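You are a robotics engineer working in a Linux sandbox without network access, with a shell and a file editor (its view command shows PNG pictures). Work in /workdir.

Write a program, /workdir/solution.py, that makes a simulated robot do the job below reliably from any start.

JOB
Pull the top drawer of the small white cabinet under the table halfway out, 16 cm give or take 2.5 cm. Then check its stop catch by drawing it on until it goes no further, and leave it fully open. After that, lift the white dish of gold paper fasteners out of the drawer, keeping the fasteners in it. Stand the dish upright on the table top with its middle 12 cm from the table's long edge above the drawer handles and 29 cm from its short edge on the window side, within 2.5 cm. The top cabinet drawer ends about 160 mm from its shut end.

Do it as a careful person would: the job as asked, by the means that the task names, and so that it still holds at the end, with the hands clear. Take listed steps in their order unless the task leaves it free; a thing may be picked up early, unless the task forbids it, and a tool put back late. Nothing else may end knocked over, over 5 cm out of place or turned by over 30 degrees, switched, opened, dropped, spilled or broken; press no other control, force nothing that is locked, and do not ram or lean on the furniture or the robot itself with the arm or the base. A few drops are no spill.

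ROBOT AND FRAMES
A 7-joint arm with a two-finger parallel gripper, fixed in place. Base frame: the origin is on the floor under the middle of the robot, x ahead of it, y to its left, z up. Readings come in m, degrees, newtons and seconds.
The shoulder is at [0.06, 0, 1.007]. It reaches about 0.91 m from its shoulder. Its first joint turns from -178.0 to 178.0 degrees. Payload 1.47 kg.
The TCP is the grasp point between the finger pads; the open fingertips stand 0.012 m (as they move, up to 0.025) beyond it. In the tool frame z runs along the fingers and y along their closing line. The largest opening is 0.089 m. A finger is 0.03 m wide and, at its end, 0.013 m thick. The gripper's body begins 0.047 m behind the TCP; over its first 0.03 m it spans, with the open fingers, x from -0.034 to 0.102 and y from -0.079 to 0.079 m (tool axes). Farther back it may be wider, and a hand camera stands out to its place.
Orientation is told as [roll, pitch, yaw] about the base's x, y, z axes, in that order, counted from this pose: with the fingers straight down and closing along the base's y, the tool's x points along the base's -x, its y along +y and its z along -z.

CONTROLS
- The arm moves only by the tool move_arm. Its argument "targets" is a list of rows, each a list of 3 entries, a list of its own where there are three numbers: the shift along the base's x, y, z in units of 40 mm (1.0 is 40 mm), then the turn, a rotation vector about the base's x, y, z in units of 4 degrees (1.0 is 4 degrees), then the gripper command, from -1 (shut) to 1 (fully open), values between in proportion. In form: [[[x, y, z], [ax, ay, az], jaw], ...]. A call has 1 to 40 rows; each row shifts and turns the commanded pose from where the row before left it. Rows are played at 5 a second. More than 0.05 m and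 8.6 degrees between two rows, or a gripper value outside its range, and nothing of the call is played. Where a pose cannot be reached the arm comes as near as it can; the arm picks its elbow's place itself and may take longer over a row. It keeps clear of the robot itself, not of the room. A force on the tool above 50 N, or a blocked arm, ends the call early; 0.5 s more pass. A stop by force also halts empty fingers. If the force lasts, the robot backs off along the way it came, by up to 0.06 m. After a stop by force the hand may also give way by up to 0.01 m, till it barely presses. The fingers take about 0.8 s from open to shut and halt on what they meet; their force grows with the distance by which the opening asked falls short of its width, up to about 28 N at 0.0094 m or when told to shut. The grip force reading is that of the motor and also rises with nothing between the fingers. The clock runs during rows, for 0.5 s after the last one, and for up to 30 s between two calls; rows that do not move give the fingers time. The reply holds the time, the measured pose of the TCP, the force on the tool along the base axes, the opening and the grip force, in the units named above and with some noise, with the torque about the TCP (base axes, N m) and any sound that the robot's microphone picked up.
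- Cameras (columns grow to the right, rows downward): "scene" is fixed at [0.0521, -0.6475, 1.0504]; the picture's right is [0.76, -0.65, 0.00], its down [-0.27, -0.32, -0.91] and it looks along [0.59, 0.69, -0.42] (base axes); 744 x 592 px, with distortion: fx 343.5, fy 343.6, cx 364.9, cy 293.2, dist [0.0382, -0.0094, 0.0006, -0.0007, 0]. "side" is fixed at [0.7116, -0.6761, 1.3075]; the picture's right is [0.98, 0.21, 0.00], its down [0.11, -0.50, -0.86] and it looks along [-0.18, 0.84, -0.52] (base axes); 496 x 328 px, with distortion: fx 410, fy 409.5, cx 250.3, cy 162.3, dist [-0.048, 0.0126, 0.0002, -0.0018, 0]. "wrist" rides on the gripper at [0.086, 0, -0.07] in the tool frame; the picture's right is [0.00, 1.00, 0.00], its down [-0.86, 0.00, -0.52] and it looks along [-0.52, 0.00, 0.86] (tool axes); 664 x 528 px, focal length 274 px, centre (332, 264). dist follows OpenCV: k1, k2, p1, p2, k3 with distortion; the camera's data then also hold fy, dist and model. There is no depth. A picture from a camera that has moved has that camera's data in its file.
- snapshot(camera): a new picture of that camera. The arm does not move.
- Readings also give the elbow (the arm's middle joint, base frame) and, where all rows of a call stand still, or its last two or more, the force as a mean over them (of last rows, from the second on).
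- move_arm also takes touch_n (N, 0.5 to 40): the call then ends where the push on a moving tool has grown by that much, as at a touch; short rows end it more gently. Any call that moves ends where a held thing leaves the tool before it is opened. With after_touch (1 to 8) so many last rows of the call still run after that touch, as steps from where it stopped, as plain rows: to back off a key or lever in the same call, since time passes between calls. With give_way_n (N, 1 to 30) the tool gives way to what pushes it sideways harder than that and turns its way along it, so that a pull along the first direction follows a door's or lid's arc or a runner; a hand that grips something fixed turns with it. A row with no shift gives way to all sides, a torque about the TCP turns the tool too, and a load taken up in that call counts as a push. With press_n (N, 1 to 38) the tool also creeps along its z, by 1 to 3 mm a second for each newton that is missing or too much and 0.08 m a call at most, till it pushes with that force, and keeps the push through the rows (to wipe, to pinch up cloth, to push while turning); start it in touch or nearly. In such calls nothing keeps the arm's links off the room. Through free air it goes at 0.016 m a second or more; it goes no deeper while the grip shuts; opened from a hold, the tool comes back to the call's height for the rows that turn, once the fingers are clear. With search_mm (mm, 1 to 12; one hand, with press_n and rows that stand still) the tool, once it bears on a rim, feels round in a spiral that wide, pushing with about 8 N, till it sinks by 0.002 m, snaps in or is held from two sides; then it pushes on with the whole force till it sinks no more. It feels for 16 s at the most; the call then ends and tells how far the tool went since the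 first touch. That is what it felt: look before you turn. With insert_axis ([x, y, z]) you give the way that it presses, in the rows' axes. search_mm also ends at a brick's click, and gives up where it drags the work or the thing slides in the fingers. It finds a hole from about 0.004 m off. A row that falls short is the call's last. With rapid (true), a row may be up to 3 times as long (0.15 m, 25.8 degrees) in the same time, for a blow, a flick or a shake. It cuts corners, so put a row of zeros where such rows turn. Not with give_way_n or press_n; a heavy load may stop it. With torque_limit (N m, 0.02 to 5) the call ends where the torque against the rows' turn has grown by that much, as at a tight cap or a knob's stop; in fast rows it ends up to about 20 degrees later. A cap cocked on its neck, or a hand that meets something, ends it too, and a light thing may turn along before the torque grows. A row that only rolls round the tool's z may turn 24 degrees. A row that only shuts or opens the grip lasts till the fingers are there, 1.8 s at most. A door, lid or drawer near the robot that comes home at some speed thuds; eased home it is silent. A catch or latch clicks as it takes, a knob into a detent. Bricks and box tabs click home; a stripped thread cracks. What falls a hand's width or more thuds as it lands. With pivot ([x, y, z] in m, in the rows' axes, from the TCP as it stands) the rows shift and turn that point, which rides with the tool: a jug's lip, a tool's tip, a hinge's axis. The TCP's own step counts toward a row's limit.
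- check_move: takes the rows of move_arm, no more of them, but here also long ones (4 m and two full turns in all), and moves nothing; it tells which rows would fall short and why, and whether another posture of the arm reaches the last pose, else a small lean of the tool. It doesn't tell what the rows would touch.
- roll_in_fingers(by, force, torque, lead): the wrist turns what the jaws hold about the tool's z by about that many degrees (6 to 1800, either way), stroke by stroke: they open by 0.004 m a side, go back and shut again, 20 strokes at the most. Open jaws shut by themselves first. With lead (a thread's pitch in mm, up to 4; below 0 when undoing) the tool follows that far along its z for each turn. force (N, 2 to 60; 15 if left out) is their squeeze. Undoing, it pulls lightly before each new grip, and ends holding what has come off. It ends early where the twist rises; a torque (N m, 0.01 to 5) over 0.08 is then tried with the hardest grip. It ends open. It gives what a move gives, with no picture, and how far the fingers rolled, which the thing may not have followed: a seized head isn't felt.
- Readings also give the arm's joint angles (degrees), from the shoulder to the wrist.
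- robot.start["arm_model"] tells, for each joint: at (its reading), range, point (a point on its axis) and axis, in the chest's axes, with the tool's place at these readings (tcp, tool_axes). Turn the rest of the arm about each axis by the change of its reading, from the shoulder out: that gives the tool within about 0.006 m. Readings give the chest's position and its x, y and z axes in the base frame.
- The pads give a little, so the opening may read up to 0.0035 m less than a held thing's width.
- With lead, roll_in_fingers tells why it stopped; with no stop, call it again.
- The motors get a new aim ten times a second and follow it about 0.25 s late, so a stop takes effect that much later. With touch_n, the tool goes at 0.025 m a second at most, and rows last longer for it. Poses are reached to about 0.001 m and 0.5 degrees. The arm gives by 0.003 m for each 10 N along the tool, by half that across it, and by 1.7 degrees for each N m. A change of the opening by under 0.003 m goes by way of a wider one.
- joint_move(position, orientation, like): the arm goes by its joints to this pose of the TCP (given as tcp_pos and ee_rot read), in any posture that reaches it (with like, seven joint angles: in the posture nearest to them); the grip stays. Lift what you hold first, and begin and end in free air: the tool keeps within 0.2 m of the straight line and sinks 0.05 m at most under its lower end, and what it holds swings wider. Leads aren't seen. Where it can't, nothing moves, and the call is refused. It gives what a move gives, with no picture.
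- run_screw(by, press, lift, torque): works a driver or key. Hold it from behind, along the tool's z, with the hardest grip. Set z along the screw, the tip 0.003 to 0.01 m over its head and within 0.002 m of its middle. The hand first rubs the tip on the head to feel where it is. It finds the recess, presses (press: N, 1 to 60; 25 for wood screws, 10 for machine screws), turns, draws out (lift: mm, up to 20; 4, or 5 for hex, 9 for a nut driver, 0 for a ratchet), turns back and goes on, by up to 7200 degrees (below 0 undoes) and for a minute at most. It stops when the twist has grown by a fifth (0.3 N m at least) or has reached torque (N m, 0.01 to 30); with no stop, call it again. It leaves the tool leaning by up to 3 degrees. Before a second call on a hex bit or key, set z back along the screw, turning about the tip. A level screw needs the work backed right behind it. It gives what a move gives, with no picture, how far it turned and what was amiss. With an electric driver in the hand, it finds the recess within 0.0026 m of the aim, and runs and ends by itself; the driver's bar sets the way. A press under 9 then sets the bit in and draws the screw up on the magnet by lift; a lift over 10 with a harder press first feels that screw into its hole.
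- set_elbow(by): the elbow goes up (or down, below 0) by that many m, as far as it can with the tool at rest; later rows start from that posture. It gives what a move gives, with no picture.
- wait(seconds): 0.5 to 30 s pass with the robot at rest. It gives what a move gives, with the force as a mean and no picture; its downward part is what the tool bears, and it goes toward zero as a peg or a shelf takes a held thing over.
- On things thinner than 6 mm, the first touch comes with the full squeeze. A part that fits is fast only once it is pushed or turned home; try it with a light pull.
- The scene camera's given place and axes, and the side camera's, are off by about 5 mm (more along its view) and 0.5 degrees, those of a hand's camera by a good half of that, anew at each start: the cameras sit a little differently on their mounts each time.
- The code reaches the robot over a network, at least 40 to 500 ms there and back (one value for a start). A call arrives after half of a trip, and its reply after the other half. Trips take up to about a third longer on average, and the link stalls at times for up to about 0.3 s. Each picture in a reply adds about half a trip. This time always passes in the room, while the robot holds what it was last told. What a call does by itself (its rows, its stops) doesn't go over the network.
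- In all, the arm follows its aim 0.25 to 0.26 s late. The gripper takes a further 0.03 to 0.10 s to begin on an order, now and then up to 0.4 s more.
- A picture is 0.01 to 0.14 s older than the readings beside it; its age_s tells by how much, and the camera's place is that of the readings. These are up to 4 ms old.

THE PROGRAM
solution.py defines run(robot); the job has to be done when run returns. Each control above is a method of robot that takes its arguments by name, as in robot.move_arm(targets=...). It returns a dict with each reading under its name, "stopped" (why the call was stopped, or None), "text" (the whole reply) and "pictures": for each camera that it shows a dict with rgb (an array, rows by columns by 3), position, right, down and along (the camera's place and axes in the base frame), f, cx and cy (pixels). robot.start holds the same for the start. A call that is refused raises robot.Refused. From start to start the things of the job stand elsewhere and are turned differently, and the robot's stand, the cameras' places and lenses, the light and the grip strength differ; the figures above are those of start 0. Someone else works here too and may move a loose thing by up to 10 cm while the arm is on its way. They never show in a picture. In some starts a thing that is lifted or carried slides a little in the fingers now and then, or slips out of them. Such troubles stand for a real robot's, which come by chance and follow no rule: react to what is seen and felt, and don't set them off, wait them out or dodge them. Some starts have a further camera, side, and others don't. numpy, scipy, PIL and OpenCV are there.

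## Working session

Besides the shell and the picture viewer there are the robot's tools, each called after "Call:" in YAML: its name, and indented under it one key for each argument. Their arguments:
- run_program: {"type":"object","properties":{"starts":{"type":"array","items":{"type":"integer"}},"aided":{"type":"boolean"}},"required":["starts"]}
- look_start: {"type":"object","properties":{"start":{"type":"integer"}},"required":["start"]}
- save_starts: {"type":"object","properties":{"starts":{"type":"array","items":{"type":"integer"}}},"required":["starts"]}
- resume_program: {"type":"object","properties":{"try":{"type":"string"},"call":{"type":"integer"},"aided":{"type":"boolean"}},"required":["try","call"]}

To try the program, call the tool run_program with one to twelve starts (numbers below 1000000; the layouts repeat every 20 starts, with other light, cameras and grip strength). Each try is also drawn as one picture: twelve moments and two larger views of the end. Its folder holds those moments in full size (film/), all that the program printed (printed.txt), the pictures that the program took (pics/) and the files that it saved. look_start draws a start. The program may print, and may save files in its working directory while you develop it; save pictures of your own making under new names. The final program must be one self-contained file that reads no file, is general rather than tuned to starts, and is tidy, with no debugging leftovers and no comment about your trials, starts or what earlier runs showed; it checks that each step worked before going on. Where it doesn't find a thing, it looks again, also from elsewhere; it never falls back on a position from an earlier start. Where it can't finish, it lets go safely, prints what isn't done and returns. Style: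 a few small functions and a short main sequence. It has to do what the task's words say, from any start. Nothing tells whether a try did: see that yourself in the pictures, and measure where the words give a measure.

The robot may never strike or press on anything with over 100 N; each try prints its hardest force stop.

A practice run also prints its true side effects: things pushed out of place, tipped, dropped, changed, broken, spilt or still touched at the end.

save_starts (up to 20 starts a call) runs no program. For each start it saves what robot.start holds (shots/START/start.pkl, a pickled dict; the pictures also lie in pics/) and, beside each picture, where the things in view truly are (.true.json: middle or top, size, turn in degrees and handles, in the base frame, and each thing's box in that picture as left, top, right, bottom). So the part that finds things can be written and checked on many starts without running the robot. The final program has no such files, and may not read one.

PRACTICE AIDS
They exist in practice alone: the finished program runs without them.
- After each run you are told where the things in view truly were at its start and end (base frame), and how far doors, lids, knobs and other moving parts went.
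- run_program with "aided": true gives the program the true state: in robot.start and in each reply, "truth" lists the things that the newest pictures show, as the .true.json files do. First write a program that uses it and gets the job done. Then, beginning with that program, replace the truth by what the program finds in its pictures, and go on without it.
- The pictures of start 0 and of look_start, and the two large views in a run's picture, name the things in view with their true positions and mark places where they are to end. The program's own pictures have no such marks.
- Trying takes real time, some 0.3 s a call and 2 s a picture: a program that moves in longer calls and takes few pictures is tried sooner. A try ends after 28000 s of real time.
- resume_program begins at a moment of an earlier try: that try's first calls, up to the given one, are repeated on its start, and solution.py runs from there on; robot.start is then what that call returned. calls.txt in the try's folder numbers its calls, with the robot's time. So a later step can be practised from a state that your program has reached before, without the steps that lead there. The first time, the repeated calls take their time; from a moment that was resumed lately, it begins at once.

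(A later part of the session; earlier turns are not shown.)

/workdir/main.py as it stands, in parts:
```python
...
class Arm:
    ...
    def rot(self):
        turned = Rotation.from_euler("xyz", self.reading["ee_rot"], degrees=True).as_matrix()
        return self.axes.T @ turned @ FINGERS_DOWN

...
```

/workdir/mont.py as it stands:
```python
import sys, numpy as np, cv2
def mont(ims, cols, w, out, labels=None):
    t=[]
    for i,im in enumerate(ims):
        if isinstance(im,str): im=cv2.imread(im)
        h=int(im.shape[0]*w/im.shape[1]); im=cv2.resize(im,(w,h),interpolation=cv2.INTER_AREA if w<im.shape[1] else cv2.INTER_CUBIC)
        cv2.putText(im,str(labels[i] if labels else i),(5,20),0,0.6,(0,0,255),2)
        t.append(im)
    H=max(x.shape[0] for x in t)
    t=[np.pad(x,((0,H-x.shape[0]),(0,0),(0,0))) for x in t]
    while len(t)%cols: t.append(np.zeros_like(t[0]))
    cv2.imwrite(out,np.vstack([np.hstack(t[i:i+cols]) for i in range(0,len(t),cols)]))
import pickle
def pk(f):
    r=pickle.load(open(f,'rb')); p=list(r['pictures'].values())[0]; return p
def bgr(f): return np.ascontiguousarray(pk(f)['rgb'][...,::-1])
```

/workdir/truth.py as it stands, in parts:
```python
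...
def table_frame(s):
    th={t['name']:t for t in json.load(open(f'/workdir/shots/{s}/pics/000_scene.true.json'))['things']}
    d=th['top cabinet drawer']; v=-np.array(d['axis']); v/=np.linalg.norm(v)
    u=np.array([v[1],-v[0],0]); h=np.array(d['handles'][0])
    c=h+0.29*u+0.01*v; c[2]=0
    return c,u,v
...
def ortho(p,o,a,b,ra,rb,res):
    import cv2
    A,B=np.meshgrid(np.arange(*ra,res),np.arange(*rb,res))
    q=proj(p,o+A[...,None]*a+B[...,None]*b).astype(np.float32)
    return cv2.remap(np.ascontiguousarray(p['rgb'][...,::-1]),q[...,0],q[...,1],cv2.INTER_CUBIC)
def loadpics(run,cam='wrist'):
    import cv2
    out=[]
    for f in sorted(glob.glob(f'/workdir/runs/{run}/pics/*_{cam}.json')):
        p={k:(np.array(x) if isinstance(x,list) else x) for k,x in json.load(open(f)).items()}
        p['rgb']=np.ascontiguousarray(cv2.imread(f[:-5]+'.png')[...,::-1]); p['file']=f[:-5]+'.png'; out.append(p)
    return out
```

```bash
cd /workdir && for s in 2 11; do sed -n '10,200p' runs/012_start$s/log.txt | sed 's/np.float64//g; s/the commanded pose.*//' | cut -c1-220; echo; done
```

```text
   fit_corner -> (array([ 0.73479739, -0.03944883,  0.76      ]), (45.2)) 
9 swing<find_front<open_halfway t18.6 p[-0.2891, -0.1403, 0.9806] F[0.2, 1.8, 0.3] w0.0889/0.0 q[36, -20, -23, 134, -8, 65, -28]  
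10 can_reach<find_front<open_halfway every row is in reach
11 move<travel<find_front t23.9 p[-0.2906, -0.1594, 0.7492] F[0.1, -0.4, 0.4] w0.0889/0.1 q[110, -26, -123, 166, -15, -17, -138]  
12 look<find_front<open_halfway []
   fit_front -> [-0.286  0.03   0.   ] 
13 move<go_to_perch<find_front t27.9 p[-0.2905, -0.139, 0.9788] F[0.2, 0.2, -0.8] w0.0889/0.1 q[49, -48, -46, 155, -24, 39, -112]  
14 swing<go_to_perch<find_front t30.6 p[-0.2902, -0.1399, 0.9797] F[-0.6, -0.3, 0.4] w0.0889/0.0 q[35, -20, -23, 134, -8, 65, -28]  
15 set_jaws<go_to_perch<find_front t32.5 p[-0.2903, -0.1398, 0.9798] F[0.5, -0.2, -0.2] w0.0889/0.0 q[35, -20, -23, 134, -8, 65, -28]  
16 can_reach<plan_pull<open_halfway every row is in reach
17 set_jaws<pull_drawer<g t35.2 p[-0.2903, -0.1398, 0.9797] F[0.7, -0.7, 0.6] w0.0345/0.1 q[35, -20, -23, 134, -8, 65, -28]  
18 move<travel<pull_drawer t40.2 p[-0.2859, -0.1504, 0.7608] F[1.2, 0.1, 0.3] w0.0345/0.0 q[104, -41, -132, 166, -36, -27, -138]  
19 move<travel<pull_drawer t42.9 p[-0.2859, -0.0453, 0.5869] F[0.4, -0.4, -0.2] w0.0345/0.1 q[142, -78, -148, 134, -20, -41, -152]  
20 move<pull_drawer<g t45.7 p[-0.2865, -0.0137, 0.5556] F[-0.5, 0.4, 0.2] w0.0345/0.0 q[146, -84, -148, 125, -19, -40, -152] {'touch_n': 4} 
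21 set_jaws<pull_drawer<g t47.7 p[-0.2866, -0.0138, 0.5554] F[-0.0, -0.8, 0.3] w0.0126/27.9 q[147, -84, -148, 125, -19, -40, -152] {'give_way_n': 4} 
22 move<pull_drawer<g t52.8 p[-0.2871, -0.173, 0.5554] F[-0.6, 2.8, -0.4] w0.0126/27.7 q[123, -81, -161, 140, -42, -41, -156] {'give_way_n': 6} 
23 set_jaws<pull_drawer<g t54.6 p[-0.2866, -0.1736, 0.5555] F[-0.6, 0.6, 0.1] w0.0302/0.0 q[123, -81, -161, 140, -42, -41, -156]  
24 move<pull_drawer<g t55.9 p[-0.2864, -0.1768, 0.5584] F[0.1, 0.7, -0.1] w0.0302/0.0 q[122, -81, -161, 140, -42, -41, -156]   | out of reach, approached as far as the arm can: row 2 (row 2: the arm would meet the robot'
25 move<pull_drawer<g t57.4 p[-0.2864, -0.1751, 0.5756] F[-0.9, -0.4, 0.2] w0.0318/0.1 q[124, -76, -160, 144, -39, -41, -155]  stopped in row 3: the force on the tool passed its limit at 50 N (the 
26 move<go_to_perch<pull_drawer t61.7 p[-0.2865, -0.1403, 0.9788] F[0.4, 0.5, 0.1] w0.0301/0.0 q[53, -65, -62, 161, -44, 31, -106]  
27 swing<go_to_perch<pull_drawer t64.3 p[-0.2859, -0.1401, 0.9801] F[0.5, 0.1, -0.3] w0.0301/0.0 q[37, -20, -25, 133, -9, 66, -28]  
28 set_jaws<go_to_perch<pull_drawer t66.5 p[-0.2859, -0.1402, 0.98] F[0.0, 0.4, 0.5] w0.089/0.0 q[37, -20, -25, 133, -9, 66, -28]  
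29 look<pull_drawer<g [([-0.288, -0.02, 0.534], 0)]
   fit_opening -> 0.15400000000000008 
   pull_drawer -> ((0.15916901355491664), False) 
30 can_reach<plan_pull<open_fully would fall short: row 6 (row 6: the arm would meet the robot's body; short by 0.182 m and 0.0 degrees; another posture of the arm 
31 can_reach<plan_pull<open_fully every row is in reach
32 set_jaws<pull_drawer<g t70.4 p[-0.2859, -0.1402, 0.98] F[-0.9, -0.1, 0.7] w0.0338/0.1 q[37, -20, -25, 133, -9, 66, -28]  
33 move<travel<pull_drawer t75.4 p[-0.2864, -0.1499, 0.7595] F[-0.6, -0.3, 0.2] w0.0338/0.1 q[57, 13, -58, 158, 116, 45, -64]  
34 move<travel<pull_drawer t77.9 p[-0.2863, -0.2046, 0.5875] F[-0.8, 0.1, 0.1] w0.0338/0.0 q[32, 60, -34, 147, 137, 80, -79]  
35 move<pull_drawer<g t80.8 p[-0.2865, -0.1728, 0.5544] F[0.6, -0.4, 0.6] w0.0338/0.0 q[31, 64, -29, 140, 142, 77, -78] {'touch_n': 4} 
36 set_jaws<pull_drawer<g t82.9 p[-0.2864, -0.1694, 0.5575] F[0.4, 3.0, 1.0] w0.0121/28.0 q[32, 64, -29, 140, 142, 77, -79] {'give_way_n': 4} 
37 move<draw_to_stop<pull_drawer t90.8 p[-0.2869, -0.3312, 0.5577] F[0.1, 0.4, -1.4] w0.0121/27.8 q[15, 78, -39, 145, 126, 98, -93] {'touch_n': 12, 'give_way_n': 6} stopped in row 36: the force on the tool changed by as 
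38 move<draw_to_stop<pull_drawer t92.3 p[-0.2869, -0.3313, 0.5577] F[0.5, 0.4, -0.3] w0.0121/27.8 q[14, 78, -39, 145, 126, 99, -94] {'touch_n': 12, 'give_way_n': 6} stopped in row 3: the force on the tool changed by as m
39 set_jaws<pull_drawer<g t94.2 p[-0.2869, -0.3312, 0.5577] F[0.1, -0.8, 0.2] w0.0303/0.1 q[14, 78, -39, 145, 126, 99, -94]  
40 move<pull_drawer<g t96.1 p[-0.2878, -0.3641, 0.5893] F[-0.2, -0.4, 0.5] w0.0303/0.1 q[12, 77, -46, 148, 119, 103, -96]  
41 move<pull_drawer<g t98.7 p[-0.2868, -0.2813, 0.7597] F[0.4, -0.2, 0.0] w0.0303/0.0 q[60, 50, -87, 169, 104, 92, -68]  
42 move<go_to_perch<pull_drawer t100.0 p[-0.2862, -0.2732, 0.7735] F[-0.7, 0.4, 0.2] w0.0303/0.0 q[66, 50, -92, 170, 103, 92, -64]   | out of reach, approached as far as the arm can: row 2 (row 2: the arm would meet the 
43 set_jaws<let_go t101.8 p[-0.2867, -0.2725, 0.7734] F[0.1, 0.6, 0.1] w0.034/0.1 q[67, 50, -92, 170, 103, 92, -64]  
44 move<let_go t102.8 p[-0.2867, -0.2725, 0.7734] F[0.6, -1.2, 0.1] w0.034/0.1 q[67, 50, -92, 170, 103, 92, -64] {'touch_n': 4}  | out of reach, approached as far as the arm can: row 1 (row 1: the arm would meet the robo

   fit_corner -> (array([ 0.80533982, -0.04487934,  0.76      ]), (45.00000000000001)) 
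9 swing<find_front<open_halfway t17.1 p[-0.2899, -0.1404, 0.9798] F[-0.2, -0.9, 0.1] w0.089/0.0 q[37, -6, -28, 121, -3, 64, -35]  
10 can_reach<find_front<open_halfway every row is in reach
11 move<travel<find_front t22.4 p[-0.2907, -0.1602, 0.7497] F[0.0, 0.0, 0.5] w0.089/0.1 q[120, -31, -129, 153, -16, -9, -136]  
12 look<find_front<open_halfway []
   fit_front -> [-0.292  0.032  0.   ] 
13 move<go_to_perch<find_front t25.8 p[-0.2896, -0.1392, 0.9815] F[-0.8, -0.3, -0.5] w0.089/0.1 q[61, -35, -57, 143, -17, 35, -120]  
14 swing<go_to_perch<find_front t28.2 p[-0.2896, -0.1402, 0.9801] F[0.8, 0.7, -0.5] w0.089/0.2 q[41, -6, -32, 120, -4, 65, -34]  
15 set_jaws<go_to_perch<find_front t29.7 p[-0.2896, -0.1402, 0.9801] F[0.5, 0.6, 1.4] w0.089/0.1 q[42, -6, -32, 120, -4, 65, -34]  
16 can_reach<plan_pull<open_halfway every row is in reach
17 set_jaws<pull_drawer<g t31.8 p[-0.2896, -0.1402, 0.9801] F[0.4, -0.1, 0.3] w0.0338/0.1 q[42, -6, -32, 120, -4, 65, -34]  
18 move<travel<pull_drawer t36.7 p[-0.2925, -0.1502, 0.7603] F[-0.4, -0.1, 0.5] w0.0338/0.0 q[106, -49, -121, 156, -9, -20, -158]  
19 move<travel<pull_drawer t39.1 p[-0.2931, -0.0444, 0.5868] F[-0.6, 0.1, 0.1] w0.0338/0.1 q[141, -80, -142, 123, -14, -31, -157]  
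20 move<pull_drawer<g t41.7 p[-0.2921, -0.0119, 0.5553] F[0.8, 0.2, -0.2] w0.0338/0.0 q[146, -86, -142, 113, -14, -29, -157] {'touch_n': 4} 
21 set_jaws<pull_drawer<g t43.5 p[-0.2923, -0.0114, 0.5556] F[0.7, 1.4, 1.1] w0.0123/21.1 q[146, -86, -142, 113, -14, -29, -157] {'give_way_n': 4} 
22 move<pull_drawer<g t48.4 p[-0.2923, -0.1702, 0.5555] F[0.8, 4.2, 3.5] w0.0121/21.0 q[121, -83, -151, 132, -32, -30, -161] {'give_way_n': 6} 
23 set_jaws<pull_drawer<g t51.1 p[-0.2922, -0.1705, 0.5555] F[-0.1, -0.1, -0.5] w0.0302/0.2 q[121, -83, -151, 132, -32, -30, -161]  
24 move<pull_drawer<g t52.7 p[-0.2911, -0.2043, 0.5869] F[0.5, 0.2, -0.3] w0.0302/0.1 q[116, -76, -152, 139, -37, -30, -158]  
25 move<pull_drawer<g t54.9 p[-0.2924, -0.152, 0.76] F[-0.3, 0.1, 0.3] w0.0302/0.0 q[109, -46, -128, 154, -29, -20, -139]  
26 move<go_to_perch<pull_drawer t57.6 p[-0.2908, -0.1405, 0.9796] F[-0.6, -0.5, -0.2] w0.0302/0.0 q[64, -49, -68, 151, -30, 20, -118]  
27 swing<go_to_perch<pull_drawer t60.0 p[-0.2923, -0.14, 0.9799] F[-0.1, -0.1, 0.6] w0.0302/0.0 q[42, -6, -33, 121, -4, 65, -34]  
28 set_jaws<go_to_perch<pull_drawer t62.1 p[-0.2921, -0.1401, 0.9799] F[0.0, 0.0, -0.3] w0.0882/0.0 q[42, -6, -33, 121, -4, 65, -34]  
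29 look<pull_drawer<g [([-0.291, -0.03, 0.534], 0)]
   fit_opening -> 0.1600000000000001 
   pull_drawer -> ((0.15888689373261722), False) 
30 can_reach<plan_pull<open_fully every row is in reach
31 set_jaws<pull_drawer<g t64.5 p[-0.2921, -0.1401, 0.9799] F[-0.4, -0.4, -0.1] w0.0336/0.1 q[42, -6, -33, 121, -4, 65, -34]  
32 move<travel<pull_drawer t69.3 p[-0.2916, -0.1502, 0.7605] F[0.4, -0.1, -0.3] w0.0336/0.2 q[106, -49, -121, 156, -11, -19, -156]  
33 move<travel<pull_drawer t71.5 p[-0.2929, -0.2031, 0.5864] F[-0.5, 0.2, 0.4] w0.0336/0.1 q[115, -76, -151, 140, -35, -29, -160]  
34 move<pull_drawer<g t74.2 p[-0.2923, -0.1706, 0.5559] F[0.4, 1.0, 0.1] w0.0336/0.0 q[122, -82, -151, 132, -32, -31, -160] {'touch_n': 4} 
35 set_jaws<pull_drawer<g t76.0 p[-0.2922, -0.1706, 0.5559] F[0.7, -0.3, 0.0] w0.0125/20.4 q[122, -82, -151, 132, -32, -31, -160] {'give_way_n': 4} 
36 move<draw_to_stop<pull_drawer t81.5 p[-0.2921, -0.2834, 0.5559] F[1.3, 2.7, 0.5] w0.0125/21.0 q[99, -80, -158, 137, -55, -22, -158] {'touch_n': 12, 'give_way_n': 6}  | out of reach, approached as far as the arm can: r
37 move<draw_to_stop<pull_drawer t82.3 p[-0.2921, -0.2835, 0.5559] F[0.4, 3.0, -0.4] w0.0125/21.0 q[99, -80, -158, 137, -55, -22, -158] {'touch_n': 12, 'give_way_n': 6}  | out of reach, approached as far as the arm can: 
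38 move<draw_to_stop<pull_drawer t83.1 p[-0.2921, -0.2835, 0.5559] F[0.8, 3.1, 0.2] w0.0125/21.0 q[99, -80, -158, 137, -55, -22, -158] {'touch_n': 12, 'give_way_n': 6}  | out of reach, approached as far as the arm can: r
39 move<draw_to_stop<pull_drawer t84.0 p[-0.2921, -0.2835, 0.5559] F[1.6, 2.5, -0.4] w0.0125/20.9 q[99, -80, -158, 137, -55, -22, -158] {'touch_n': 12, 'give_way_n': 6}  | out of reach, approached as far as the arm can: 
40 set_jaws<pull_drawer<g t85.6 p[-0.292, -0.2849, 0.5559] F[0.1, -0.2, 0.4] w0.03/0.3 q[99, -80, -158, 137, -55, -21, -158]  
41 move<pull_drawer<g t86.4 p[-0.2922, -0.2849, 0.5558] F[0.3, -0.6, -0.2] w0.03/0.0 q[99, -80, -158, 137, -55, -21, -158]   | out of reach, approached as far as the arm can: row 1 (row 1: the arm would meet the robot's 
42 move<pull_drawer<g t87.8 p[-0.2922, -0.2788, 0.572] F[0.2, -0.4, 1.5] w0.0354/0.2 q[103, -75, -158, 140, -51, -24, -156]  stopped in row 4: the force on the tool passed its limit at 50 N (the 
43 move<go_to_perch<pull_drawer t92.0 p[-0.2928, -0.1412, 0.9797] F[0.1, 0.6, 0.2] w0.0301/0.1 q[66, -51, -69, 150, -36, 24, -111]  
44 swing<go_to_perch<pull_drawer t94.3 p[-0.2918, -0.1398, 0.9803] F[0.0, 0.7, 0.7] w0.0301/0.1 q[42, -6, -32, 120, -4, 65, -34]  
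45 set_jaws<go_to_perch<pull_drawer t96.4 p[-0.2918, -0.1398, 0.9802] F[0.1, -0.1, -0.1] w0.0887/0.1 q[42, -6, -32, 120, -4, 65, -34]  
46 look<pull_drawer<g [([-0.291, -0.126, 0.534], 0)]
   fit_opening -> 0.25600000000000017 
   pull_drawer -> ((0.25600000000000017), False) 
47 can_reach<plan_pull<open_fully every row is in reach
48 set_jaws<pull_drawer<g t98.7 p[-0.2918, -0.1398, 0.9802] F[1.2, 0.1, 0.0] w0.0335/0.1 q[42, -6, -32, 120, -4, 65, -34]  
49 move<travel<pull_drawer t103.6 p[-0.2908, -0.218, 0.7591] F[0.1, 0.1, -0.6] w0.0335/0.0 q[88, -48, -122, 161, -26, -13, -154]  
50 move<travel<pull_drawer t106.1 p[-0.2932, -0.2921, 0.6025] F[0.1, -0.6, -0.1] w0.0335/0.0 q[95, -71, -155, 145, -55, -19, -156]   | out of reach, approached as far as the arm can: row 7 (row 7: the arm would meet the 
51 set_jaws<let_go t107.6 p[-0.293, -0.2919, 0.6029] F[0.4, 0.8, -0.6] w0.0335/0.0 q[95, -71, -155, 145, -55, -19, -156]  
52 move<let_go t110.2 p[-0.2912, -0.3274, 0.6384] F[-0.0, -0.3, 0.2] w0.0335/0.0 q[78, -67, -149, 150, -62, -7, -156] {'touch_n': 4} 
```

```bash
cd /workdir && for s in 4; do sed -n '10,200p' runs/012_start$s/log.txt | sed 's/np.float64//g; s/the commanded pose.*//' | cut -c1-260; echo; done; python3 -c "
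from truth import *
for s in range(20):
    c,u,v=table_frame(s); A=np.column_stack([u,v,[0,0,1]])
    print(s,'base at',np.round((-c)@A,3)[:2],'x axis bearing',round(np.degrees(np.arctan2(A[0,1],A[0,0]))))
"
```

```text
   fit_corner -> (array([0.6  , 0.494, 0.76 ]), (90.0)) 
9 swing<find_front<open_halfway t18.4 p[-0.2905, -0.14, 0.9803] F[-0.3, -0.4, -0.5] w0.0889/0.1 q[59, -7, -4, 123, -1, 64, -34]  
10 can_reach<find_front<open_halfway every row is in reach
11 move<travel<find_front t24.4 p[-0.2898, -0.1603, 0.7495] F[0.0, -0.6, -0.6] w0.0889/0.1 q[143, -55, -116, 144, -99, 18, -72]  
12 look<find_front<open_halfway []
   fit_front -> [-0.294  0.026  0.   ] 
13 move<go_to_perch<find_front t27.7 p[-0.2899, -0.1396, 0.981] F[0.2, 0.0, -0.1] w0.0889/0.0 q[122, -57, -66, 142, -50, 48, -94]  
14 swing<go_to_perch<find_front t29.7 p[-0.2899, -0.1391, 0.9801] F[-0.6, -0.1, -0.8] w0.0889/0.1 q[63, -7, -8, 123, -1, 65, -34]  
15 set_jaws<go_to_perch<find_front t31.1 p[-0.2899, -0.1395, 0.9802] F[-0.5, 0.0, 0.0] w0.0889/0.1 q[63, -7, -8, 123, -1, 64, -34]  
16 can_reach<plan_pull<open_halfway every row is in reach
17 set_jaws<pull_drawer<g t33.2 p[-0.2899, -0.1395, 0.9802] F[0.2, 0.2, 0.4] w0.0339/0.2 q[63, -7, -8, 123, -1, 64, -34]  
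18 move<travel<pull_drawer t38.1 p[-0.294, -0.1516, 0.7595] F[-0.2, 0.9, -0.2] w0.0339/0.1 q[151, -50, -118, 159, -3, -23, -162]  
19 move<travel<pull_drawer t39.9 p[-0.2934, -0.074, 0.6231] F[0.5, -0.2, 0.1] w0.0339/0.0 q[175, -78, -133, 135, 1, -33, -176]   | out of reach, approached as far as the arm can: row 6 (row 6: joint 1, 7 at its end (1 is at the shoulder); short by 0.01 m and 0
20 set_jaws<let_go t41.3 p[-0.2932, -0.0744, 0.6236] F[0.1, 0.0, -0.6] w0.0339/0.1 q[175, -78, -134, 135, 1, -33, -175]  
21 move<let_go t43.9 p[-0.294, -0.1087, 0.6575] F[-0.4, 0.3, 0.2] w0.0339/0.1 q[170, -69, -135, 144, -6, -33, -168] {'touch_n': 4} 

0 base at [-0.65  -0.591] x axis bearing 45
1 base at [-0.65 -0.49] x axis bearing 45
2 base at [-0.55 -0.49] x axis bearing 45
3 base at [-0.65 -0.54] x axis bearing 45
4 base at [-0.6  -0.49] x axis bearing 0
5 base at [ 0.201 -0.44 ] x axis bearing 135
6 base at [-0.45 -0.69] x axis bearing 45
7 base at [-0.6  -0.54] x axis bearing 45
8 base at [-0.6  -0.54] x axis bearing 0
9 base at [-0.6  -0.54] x axis bearing 45
10 base at [-0.6  -0.49] x axis bearing 45
11 base at [-0.6  -0.54] x axis bearing 45
12 base at [-0.6  -0.54] x axis bearing 90
13 base at [-0.65 -0.49] x axis bearing 45
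14 base at [-0.6  -0.54] x axis bearing 45
15 base at [-0.6  -0.49] x axis bearing 90
16 base at [-0.3  -0.54] x axis bearing 90
17 base at [-0.6  -0.59] x axis bearing 45
18 base at [-0.6  -0.59] x axis bearing 45
19 base at [-0.6  -0.59] x axis bearing 135
```

```bash
cd /workdir && python3 - <<'EOF'
import pickle, numpy as np
s=pickle.load(open('shots/0/start.pkl','rb'))
print([k for k in s])
m=s['arm_model']
import pprint; pprint.pprint(m,width=200)
print(s['joint angles'], s['chest position'], s['chest axes'])
EOF
grep -h "out of reach, appr" runs/012_*/log.txt | sed 's/.*out of reach/oor/' | cut -c1-250 | sort | uniq | head -20; grep -h "REFUSED" runs/01*/log.txt | cut -c1-250 | sort | uniq -c | head
```

```text
['stopped', 'text', 'time_s', 'tcp_pos', 'ee_rot', 'contact_force', 'torque', 'gripper_width', 'grasp_force', 'joint angles', 'elbow', 'chest position', 'chest axes', 'pictures', 'arm_model']
{'at': [-45.68, -23.55, 3.96, 142.66, 1.81, 60.84, 137.06],
 'axis': [[0.0, 0.0, 1.0], [0.7154, 0.6987, 0.0], [-0.2791, 0.2858, 0.9167], [0.6694, 0.7424, -0.0276], [0.6395, -0.5948, -0.4872], [0.681, 0.7322, 0.0], [0.0, -0.0001, -1.0]],
 'point': [[0.06, 0.0, 0.0], [0.06, 0.0, 0.0], [-0.0218, 0.0837, 0.2686], [0.0144, 0.0519, 0.2895], [0.2627, -0.1757, 0.1903], [0.2627, -0.1757, 0.1903], [0.3183, -0.2275, 0.0933]],
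 'range': [[-175.0, 175.0], [-116.0, 118.0], [-175.0, 175.0], [-3.0, 181.0], [-175.0, 175.0], [-95.0, 178.0], [-175.0, 175.0]],
 'slides': [False, False, False, False, False, False, False],
 'tcp': [0.3183, -0.2275, -0.0565],
 'tool_axes': [[-1.0, -0.0003, 0.0], [-0.0003, 1.0, -0.0001], [0.0, -0.0001, -1.0]]}
[-45.7, -23.5, 4.0, 142.7, 1.8, 60.8, 137.1] [0.0, 0.0002, 1.0072] [[1.0, 0.0004, 0.0], [-0.0004, 1.0, 0.0], [0.0, 0.0, 1.0]]
oor, approached as far as the arm can: row 1 (row 1: the arm would meet the robot's body; short by 0.004 m and 0.0 degrees)
oor, approached as far as the arm can: row 1 (row 1: the arm would meet the robot's body; short by 0.005 m and 0.0 degrees)
oor, approached as far as the arm can: row 1 (row 1: the arm would meet the robot's body; short by 0.006 m and 0.0 degrees)
oor, approached as far as the arm can: row 1 (row 1: the arm would meet the robot's body; short by 0.007 m and 0.0 degrees)
oor, approached as far as the arm can: row 1 (row 1: the arm would meet the robot's body; short by 0.01 m and 0.0 degrees)
oor, approached as far as the arm can: row 1 (row 1: the arm would meet the robot's body; short by 0.025 m and 0.0 degrees)
oor, approached as far as the arm can: row 2 (row 2: the arm would meet the robot's body; short by 0.006 m and 0.0 degrees)
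oor, approached as far as the arm can: row 2 (row 2: the arm would meet the robot's body; short by 0.016 m and 0.0 degrees)
oor, approached as far as the arm can: row 22 (row 22: the arm would meet the robot's body; short by 0.001 m and 0.0 degrees)
oor, approached as far as the arm can: row 23 (row 23: the arm would meet the robot's body; short by 0.001 m and 0.0 degrees)
oor, approached as far as the arm can: row 23 (row 23: the arm would meet the robot's body; short by 0.005 m and 0.0 degrees)
oor, approached as far as the arm can: row 24 (row 24: the arm would meet the robot's body; short by 0.005 m and 0.0 degrees)
oor, approached as far as the arm can: row 4 (row 4: joint 1, 7 at its end (1 is at the shoulder); short by 0.006 m and 0.0 degrees)
oor, approached as far as the arm can: row 4 (row 4: the arm would meet the robot's body; short by 0.004 m and 0.0 degrees)
oor, approached as far as the arm can: row 6 (row 6: joint 1, 7 at its end (1 is at the shoulder); short by 0.01 m and 0.0 degrees)
oor, approached as far as the arm can: row 7 (row 7: the arm would meet the robot's body; short by 0.004 m and 0.0 degrees)
oor, approached as far as the arm can: row 7 (row 7: the arm would meet the robot's body; short by 0.008 m and 0.0 degrees)
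oor, approached as far as the arm can: row 7 (row 7: the arm would meet the robot's body; short by 0.009 m and 0.0 degrees)
oor, approached as far as the arm can: row 7 (row 7: the arm would meet the robot's body; short by 0.01 m and 0.0 degrees)
oor, approached as far as the arm can: row 7 (row 7: the arm would meet the robot's body; short by 0.014 m and 0.0 degrees)
```

View /workdir/runs/012_start11/film.png

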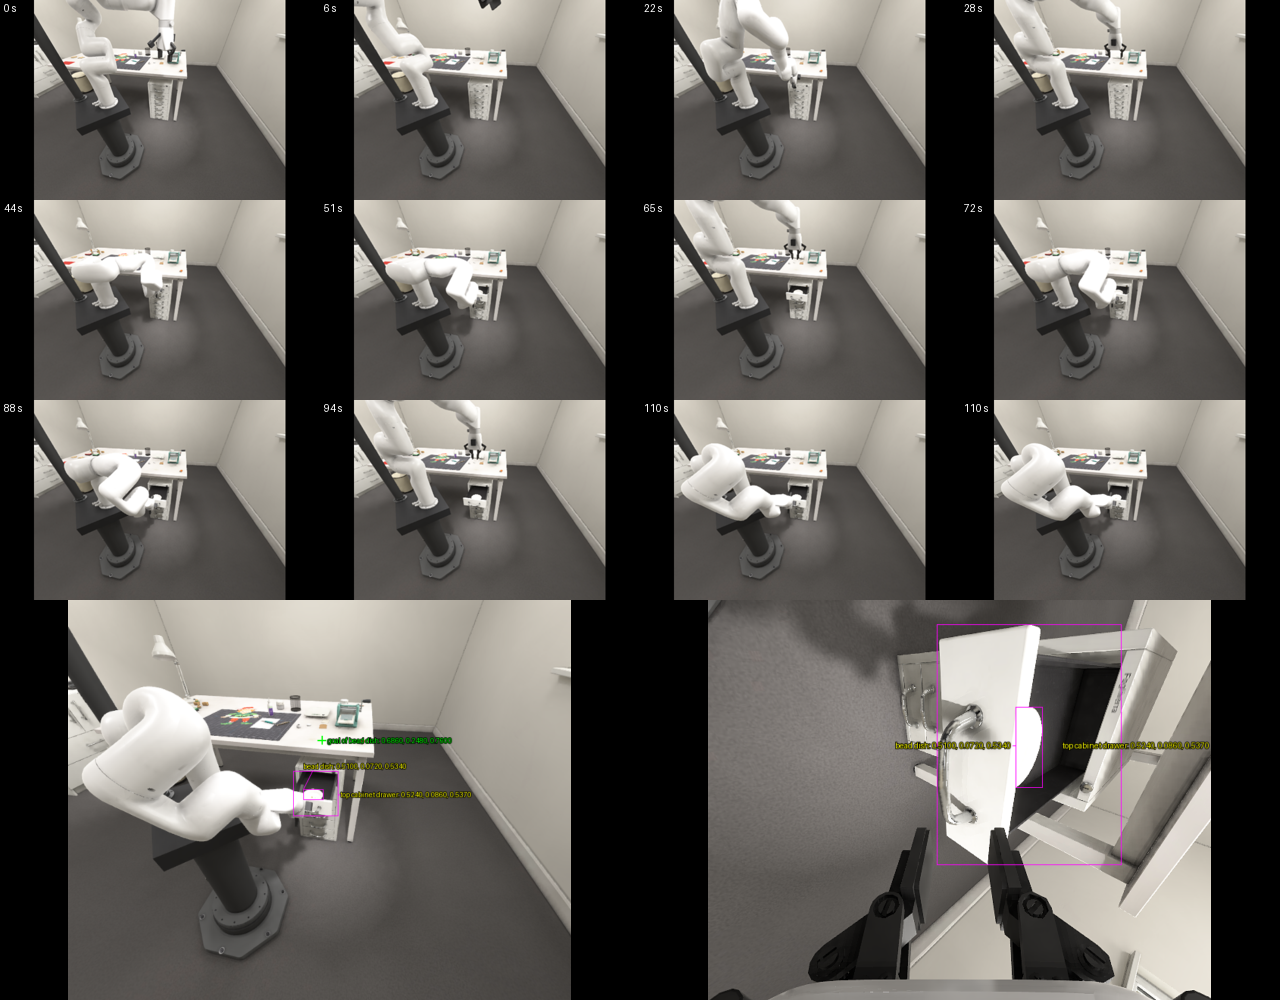

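```bash
cd /workdir && cat > kin.py <<'EOF'
import pickle, numpy as np, re
from scipy.spatial.transform import Rotation as R
M=pickle.load(open('/workdir/shots/0/start.pkl','rb'))['arm_model']
AX=np.array(M['axis']); PT=np.array(M['point'])+[0,0,1.0072]; AT=np.array(M['at']); RANGE=np.array(M['range'])
TCP=np.array(M['tcp'])+[0,0,1.0072]; TOOL=np.array(M['tool_axes']).T
def fk(q):
    rots=R.from_rotvec(AX*(q-AT)[:,None],degrees=True).as_matrix()
    Rm,t=np.eye(3),np.zeros(3); pts,axs=[],[]
    for r,p,a in zip(rots,PT,AX):
        pts.append(Rm@p+t); axs.append(Rm@a)
        t=t+Rm@(p-r@p); Rm=Rm@r
    return Rm@TCP+t, Rm@TOOL, np.array(pts), np.array(axs)
def ik(q,pos,rot,it=30,pull=None,k=0,lam=1e-4):
    q=np.array(q,float)
    for _ in range(it):
        p,r,pts,axs=fk(q)
        e=np.r_[pos-p,0.3*R.from_matrix(rot@r.T).as_rotvec()]
        J=np.vstack([np.cross(axs,p-pts).T,0.3*axs.T])
        Ji=J.T@np.linalg.inv(J@J.T+lam*np.eye(6))
        d=np.degrees(Ji@e)
        if pull is not None: d+=k*(np.eye(7)-Ji@J)@(pull-q)
        q+=d/max(1,np.abs(d).max()/15)
        if np.abs(e).max()<1e-4 and pull is None: break
    return q
def follow(q,pos,rot,n=30,**k):
    p0,r0,_,_=fk(np.array(q,float)); w=R.from_matrix(rot@r0.T).as_rotvec()
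    for s in np.linspace(0,1,n+1)[1:]:
        q=ik(q,p0+s*(pos-p0),R.from_rotvec(w*s).as_matrix()@r0,**k)
    return q
def moves(run):
    last=None
    for l in open(f'/workdir/runs/{run}/log.txt'):
        m=re.search(r'q\[(.*?)\]',l)
        if m:
            q=np.array(eval(m.group(1)),float)
            if last is not None and l.split()[1].startswith('move'): yield l.split()[0],last,q
            last=q
EOF
python3 - <<'EOF'
from kin import *
np.set_printoptions(precision=3,suppress=True,linewidth=200)
print(fk(np.zeros(7)))
for run in ['012_start2','012_start4','012_start3']:
  for n,a,b in moves(run):
    if np.abs(a-b).max()<12: continue
    p,r,_,_=fk(b); q=follow(a,p,r)
    print(n,a.astype(int),b.astype(int),(q-b).round().astype(int))
EOF
```

```text
(array([-0.041, -0.   ,  1.889]), array([[-1.,  0.,  0.],
       [-0., -1., -0.],
       [ 0., -0.,  1.]]), array([[ 0.06 ,  0.   ,  1.007],
       [ 0.06 ,  0.   ,  1.007],
       [ 0.06 , -0.   ,  1.3  ],
       [ 0.113,  0.   ,  1.3  ],
       [ 0.035, -0.   ,  1.643],
       [ 0.035, -0.   ,  1.643],
       [-0.041, -0.   ,  1.74 ]]), array([[ 0.,  0.,  1.],
       [-0.,  1.,  0.],
       [ 0.,  0.,  1.],
       [-0.,  1.,  0.],
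       [ 0., -0.,  1.],
       [-0.,  1.,  0.],
       [ 0., -0.,  1.]]))
11 [ 36 -20 -23 134  -8  65 -28] [ 110  -26 -123  166  -15  -17 -138] [ 0  0  0  0 -1  0  1]
13 [ 110  -26 -123  166  -15  -17 -138] [  49  -48  -46  155  -24   39 -112] [0 0 0 0 0 0 0]
18 [ 35 -20 -23 134  -8  65 -28] [ 104  -41 -132  166  -36  -27 -138] [0 0 0 0 0 0 0]
19 [ 104  -41 -132  166  -36  -27 -138] [ 142  -78 -148  134  -20  -41 -152] [ 0  0  0  0 -1  0  1]
22 [ 147  -84 -148  125  -19  -40 -152] [ 123  -81 -161  140  -42  -41 -156] [0 0 0 0 0 0 0]
26 [ 124  -76 -160  144  -39  -41 -155] [  53  -65  -62  161  -44   31 -106] [ 0  0  0  0 -1  0  1]
33 [ 37 -20 -25 133  -9  66 -28] [ 57  13 -58 158 116  45 -64] [ 4  2 -4  0  0  2  1]
34 [ 57  13 -58 158 116  45 -64] [ 32  60 -34 147 137  80 -79] [0 0 0 0 0 0 0]
37 [ 32  64 -29 140 142  77 -79] [ 15  78 -39 145 126  98 -93] [ 2  1 -1  0  1  2  1]
41 [ 12  77 -46 148 119 103 -96] [ 60  50 -87 169 104  92 -68] [ 0 -1  0  0  0 -1  0]
11 [ 59  -7  -4 123  -1  64 -34] [ 143  -55 -116  144  -99   18  -72] [ -75   69  101    0  199    3 -150]
13 [ 143  -55 -116  144  -99   18  -72] [122 -57 -66 142 -50  48 -94] [0 0 0 0 0 0 0]
18 [ 63  -7  -8 123  -1  64 -34] [ 151  -50 -118  159   -3  -23 -162] [ -3  -6   8  -1  23  -1 -21]
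19 [ 151  -50 -118  159   -3  -23 -162] [ 175  -78 -133  135    1  -33 -176] [ 2  2 -3  0 -5  0  6]
11 [-19   1  23 114   0  65 -42] [ -57   32   54  144   30   -1 -176] [ 12  -6  -9  -5  33   6 -26]
13 [ -57   32   54  144   30   -1 -176] [-121   23  120  136    3   35 -139] [ 47 -48 -58  -5  55  22 -39]
18 [-32   1  35 114  -1  65 -42] [ -72   51   46  138  -75  -11 -100] [  35  -28  -15   -1  175   36 -140]
19 [ -72   51   46  138  -75  -11 -100] [ -31   75   22  111  -49  -28 -114] [ 0  0  0  0  0  0 -1]
22 [ -27   82   24  101  -48  -26 -114] [ -44   77   14  117  -64  -35 -115] [-1  0  1  0  0  1 -1]
25 [ -48   71   12  123  -70  -36 -113] [-53  42  27 134 -86 -26 -81] [ 1  0 -1  0  0  0  0]
26 [-53  42  27 134 -86 -26 -81] [ -38   11   18  116 -125  -47  -13] [-1  0  2  0  0  0  0]
32 [ -2   1   6 114   0  65 -41] [ -73   51   47  138  -73  -10 -103] [  63  -31  -45   -1  175   43 -135]
33 [ -73   51   47  138  -73  -10 -103] [ -57   72   20  125  -67  -28 -122] [0 0 0 0 0 0 1]
36 [ -51   78   20  119  -61  -30 -124] [ -66   76    8  116  -97  -35 -105] [-1  0  1  0 -1  1  1]
40 [ -66   70    4  119 -102  -39 -101] [ -58   37   11  137 -103  -40  -79] [0 0 0 0 0 0 0]
41 [ -58   37   11  137 -103  -40  -79] [ -34   11   14  116 -124  -48  -14] [-1  0  2  0  0  0  0]
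53 [  9   1  -5 114   0  65 -42] [ 14   7  -3 123 -11  55  32] [0 0 0 0 0 0 0]
54 [ 14   7  -3 123 -11  55  32] [ 15  46  -6 121 -16  18  41] [0 0 0 0 0 0 0]
60 [ 26  54 -14 114 -17  26  48] [ 28  16 -16 121 -18  56  40] [ 1  0 -1  0  0  0  0]
61 [ 28  16 -16 121 -18  56  40] [ 27  17  -7 122 -31  35  -1] [ 1  0 -1  0  0  0  0]
62 [ 27  17  -7 122 -31  35  -1] [  1  31  17 108 -21  22 -75] [0 0 0 0 0 0 0]
67 [ -4  21  23 111 -15  29 -80] [ -19  -14   20  135   18   38 -119] [0 0 0 0 0 0 0]
```

```bash
cd /workdir && python3 - <<'EOF'
from truth import *
from mont import mont
import cv2
ims=[]
for run,idx in (('011_start5',[-4]),('011_start0',[-8]),('011_start16',[-8]),('012_start3',[6])):
    P=loadpics(run)
    for i in idx:
        p=P[i]; im=ortho(p,np.array([0,0,0.74]),np.array([0,-1,0]),np.array([-1,0,0]),(-0.4,0.4),(-0.4,0.4),0.002)
        for k in range(0,400,50):
            cv2.line(im,(k,0),(k,400),(0,255,0),1); cv2.line(im,(0,k),(400,k),(0,255,0),1)
        ims.append(cv2.convertScaleAbs(im,alpha=1.8))
ims+=['start0/pics/000_scene.png','runs/012_start2/film/'+sorted(__import__('os').listdir('runs/012_start2/film'))[-2]]
mont(ims,3,600,'m1.png')
EOF
ls runs/012_start2/film
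```

```text
00_0s.png
01_6s.png
02_24s.png
03_31s.png
04_40s.png
05_53s.png
06_62s.png
07_76s.png
08_81s.png
09_91s.png
10_102s.png
11_103s.png
```

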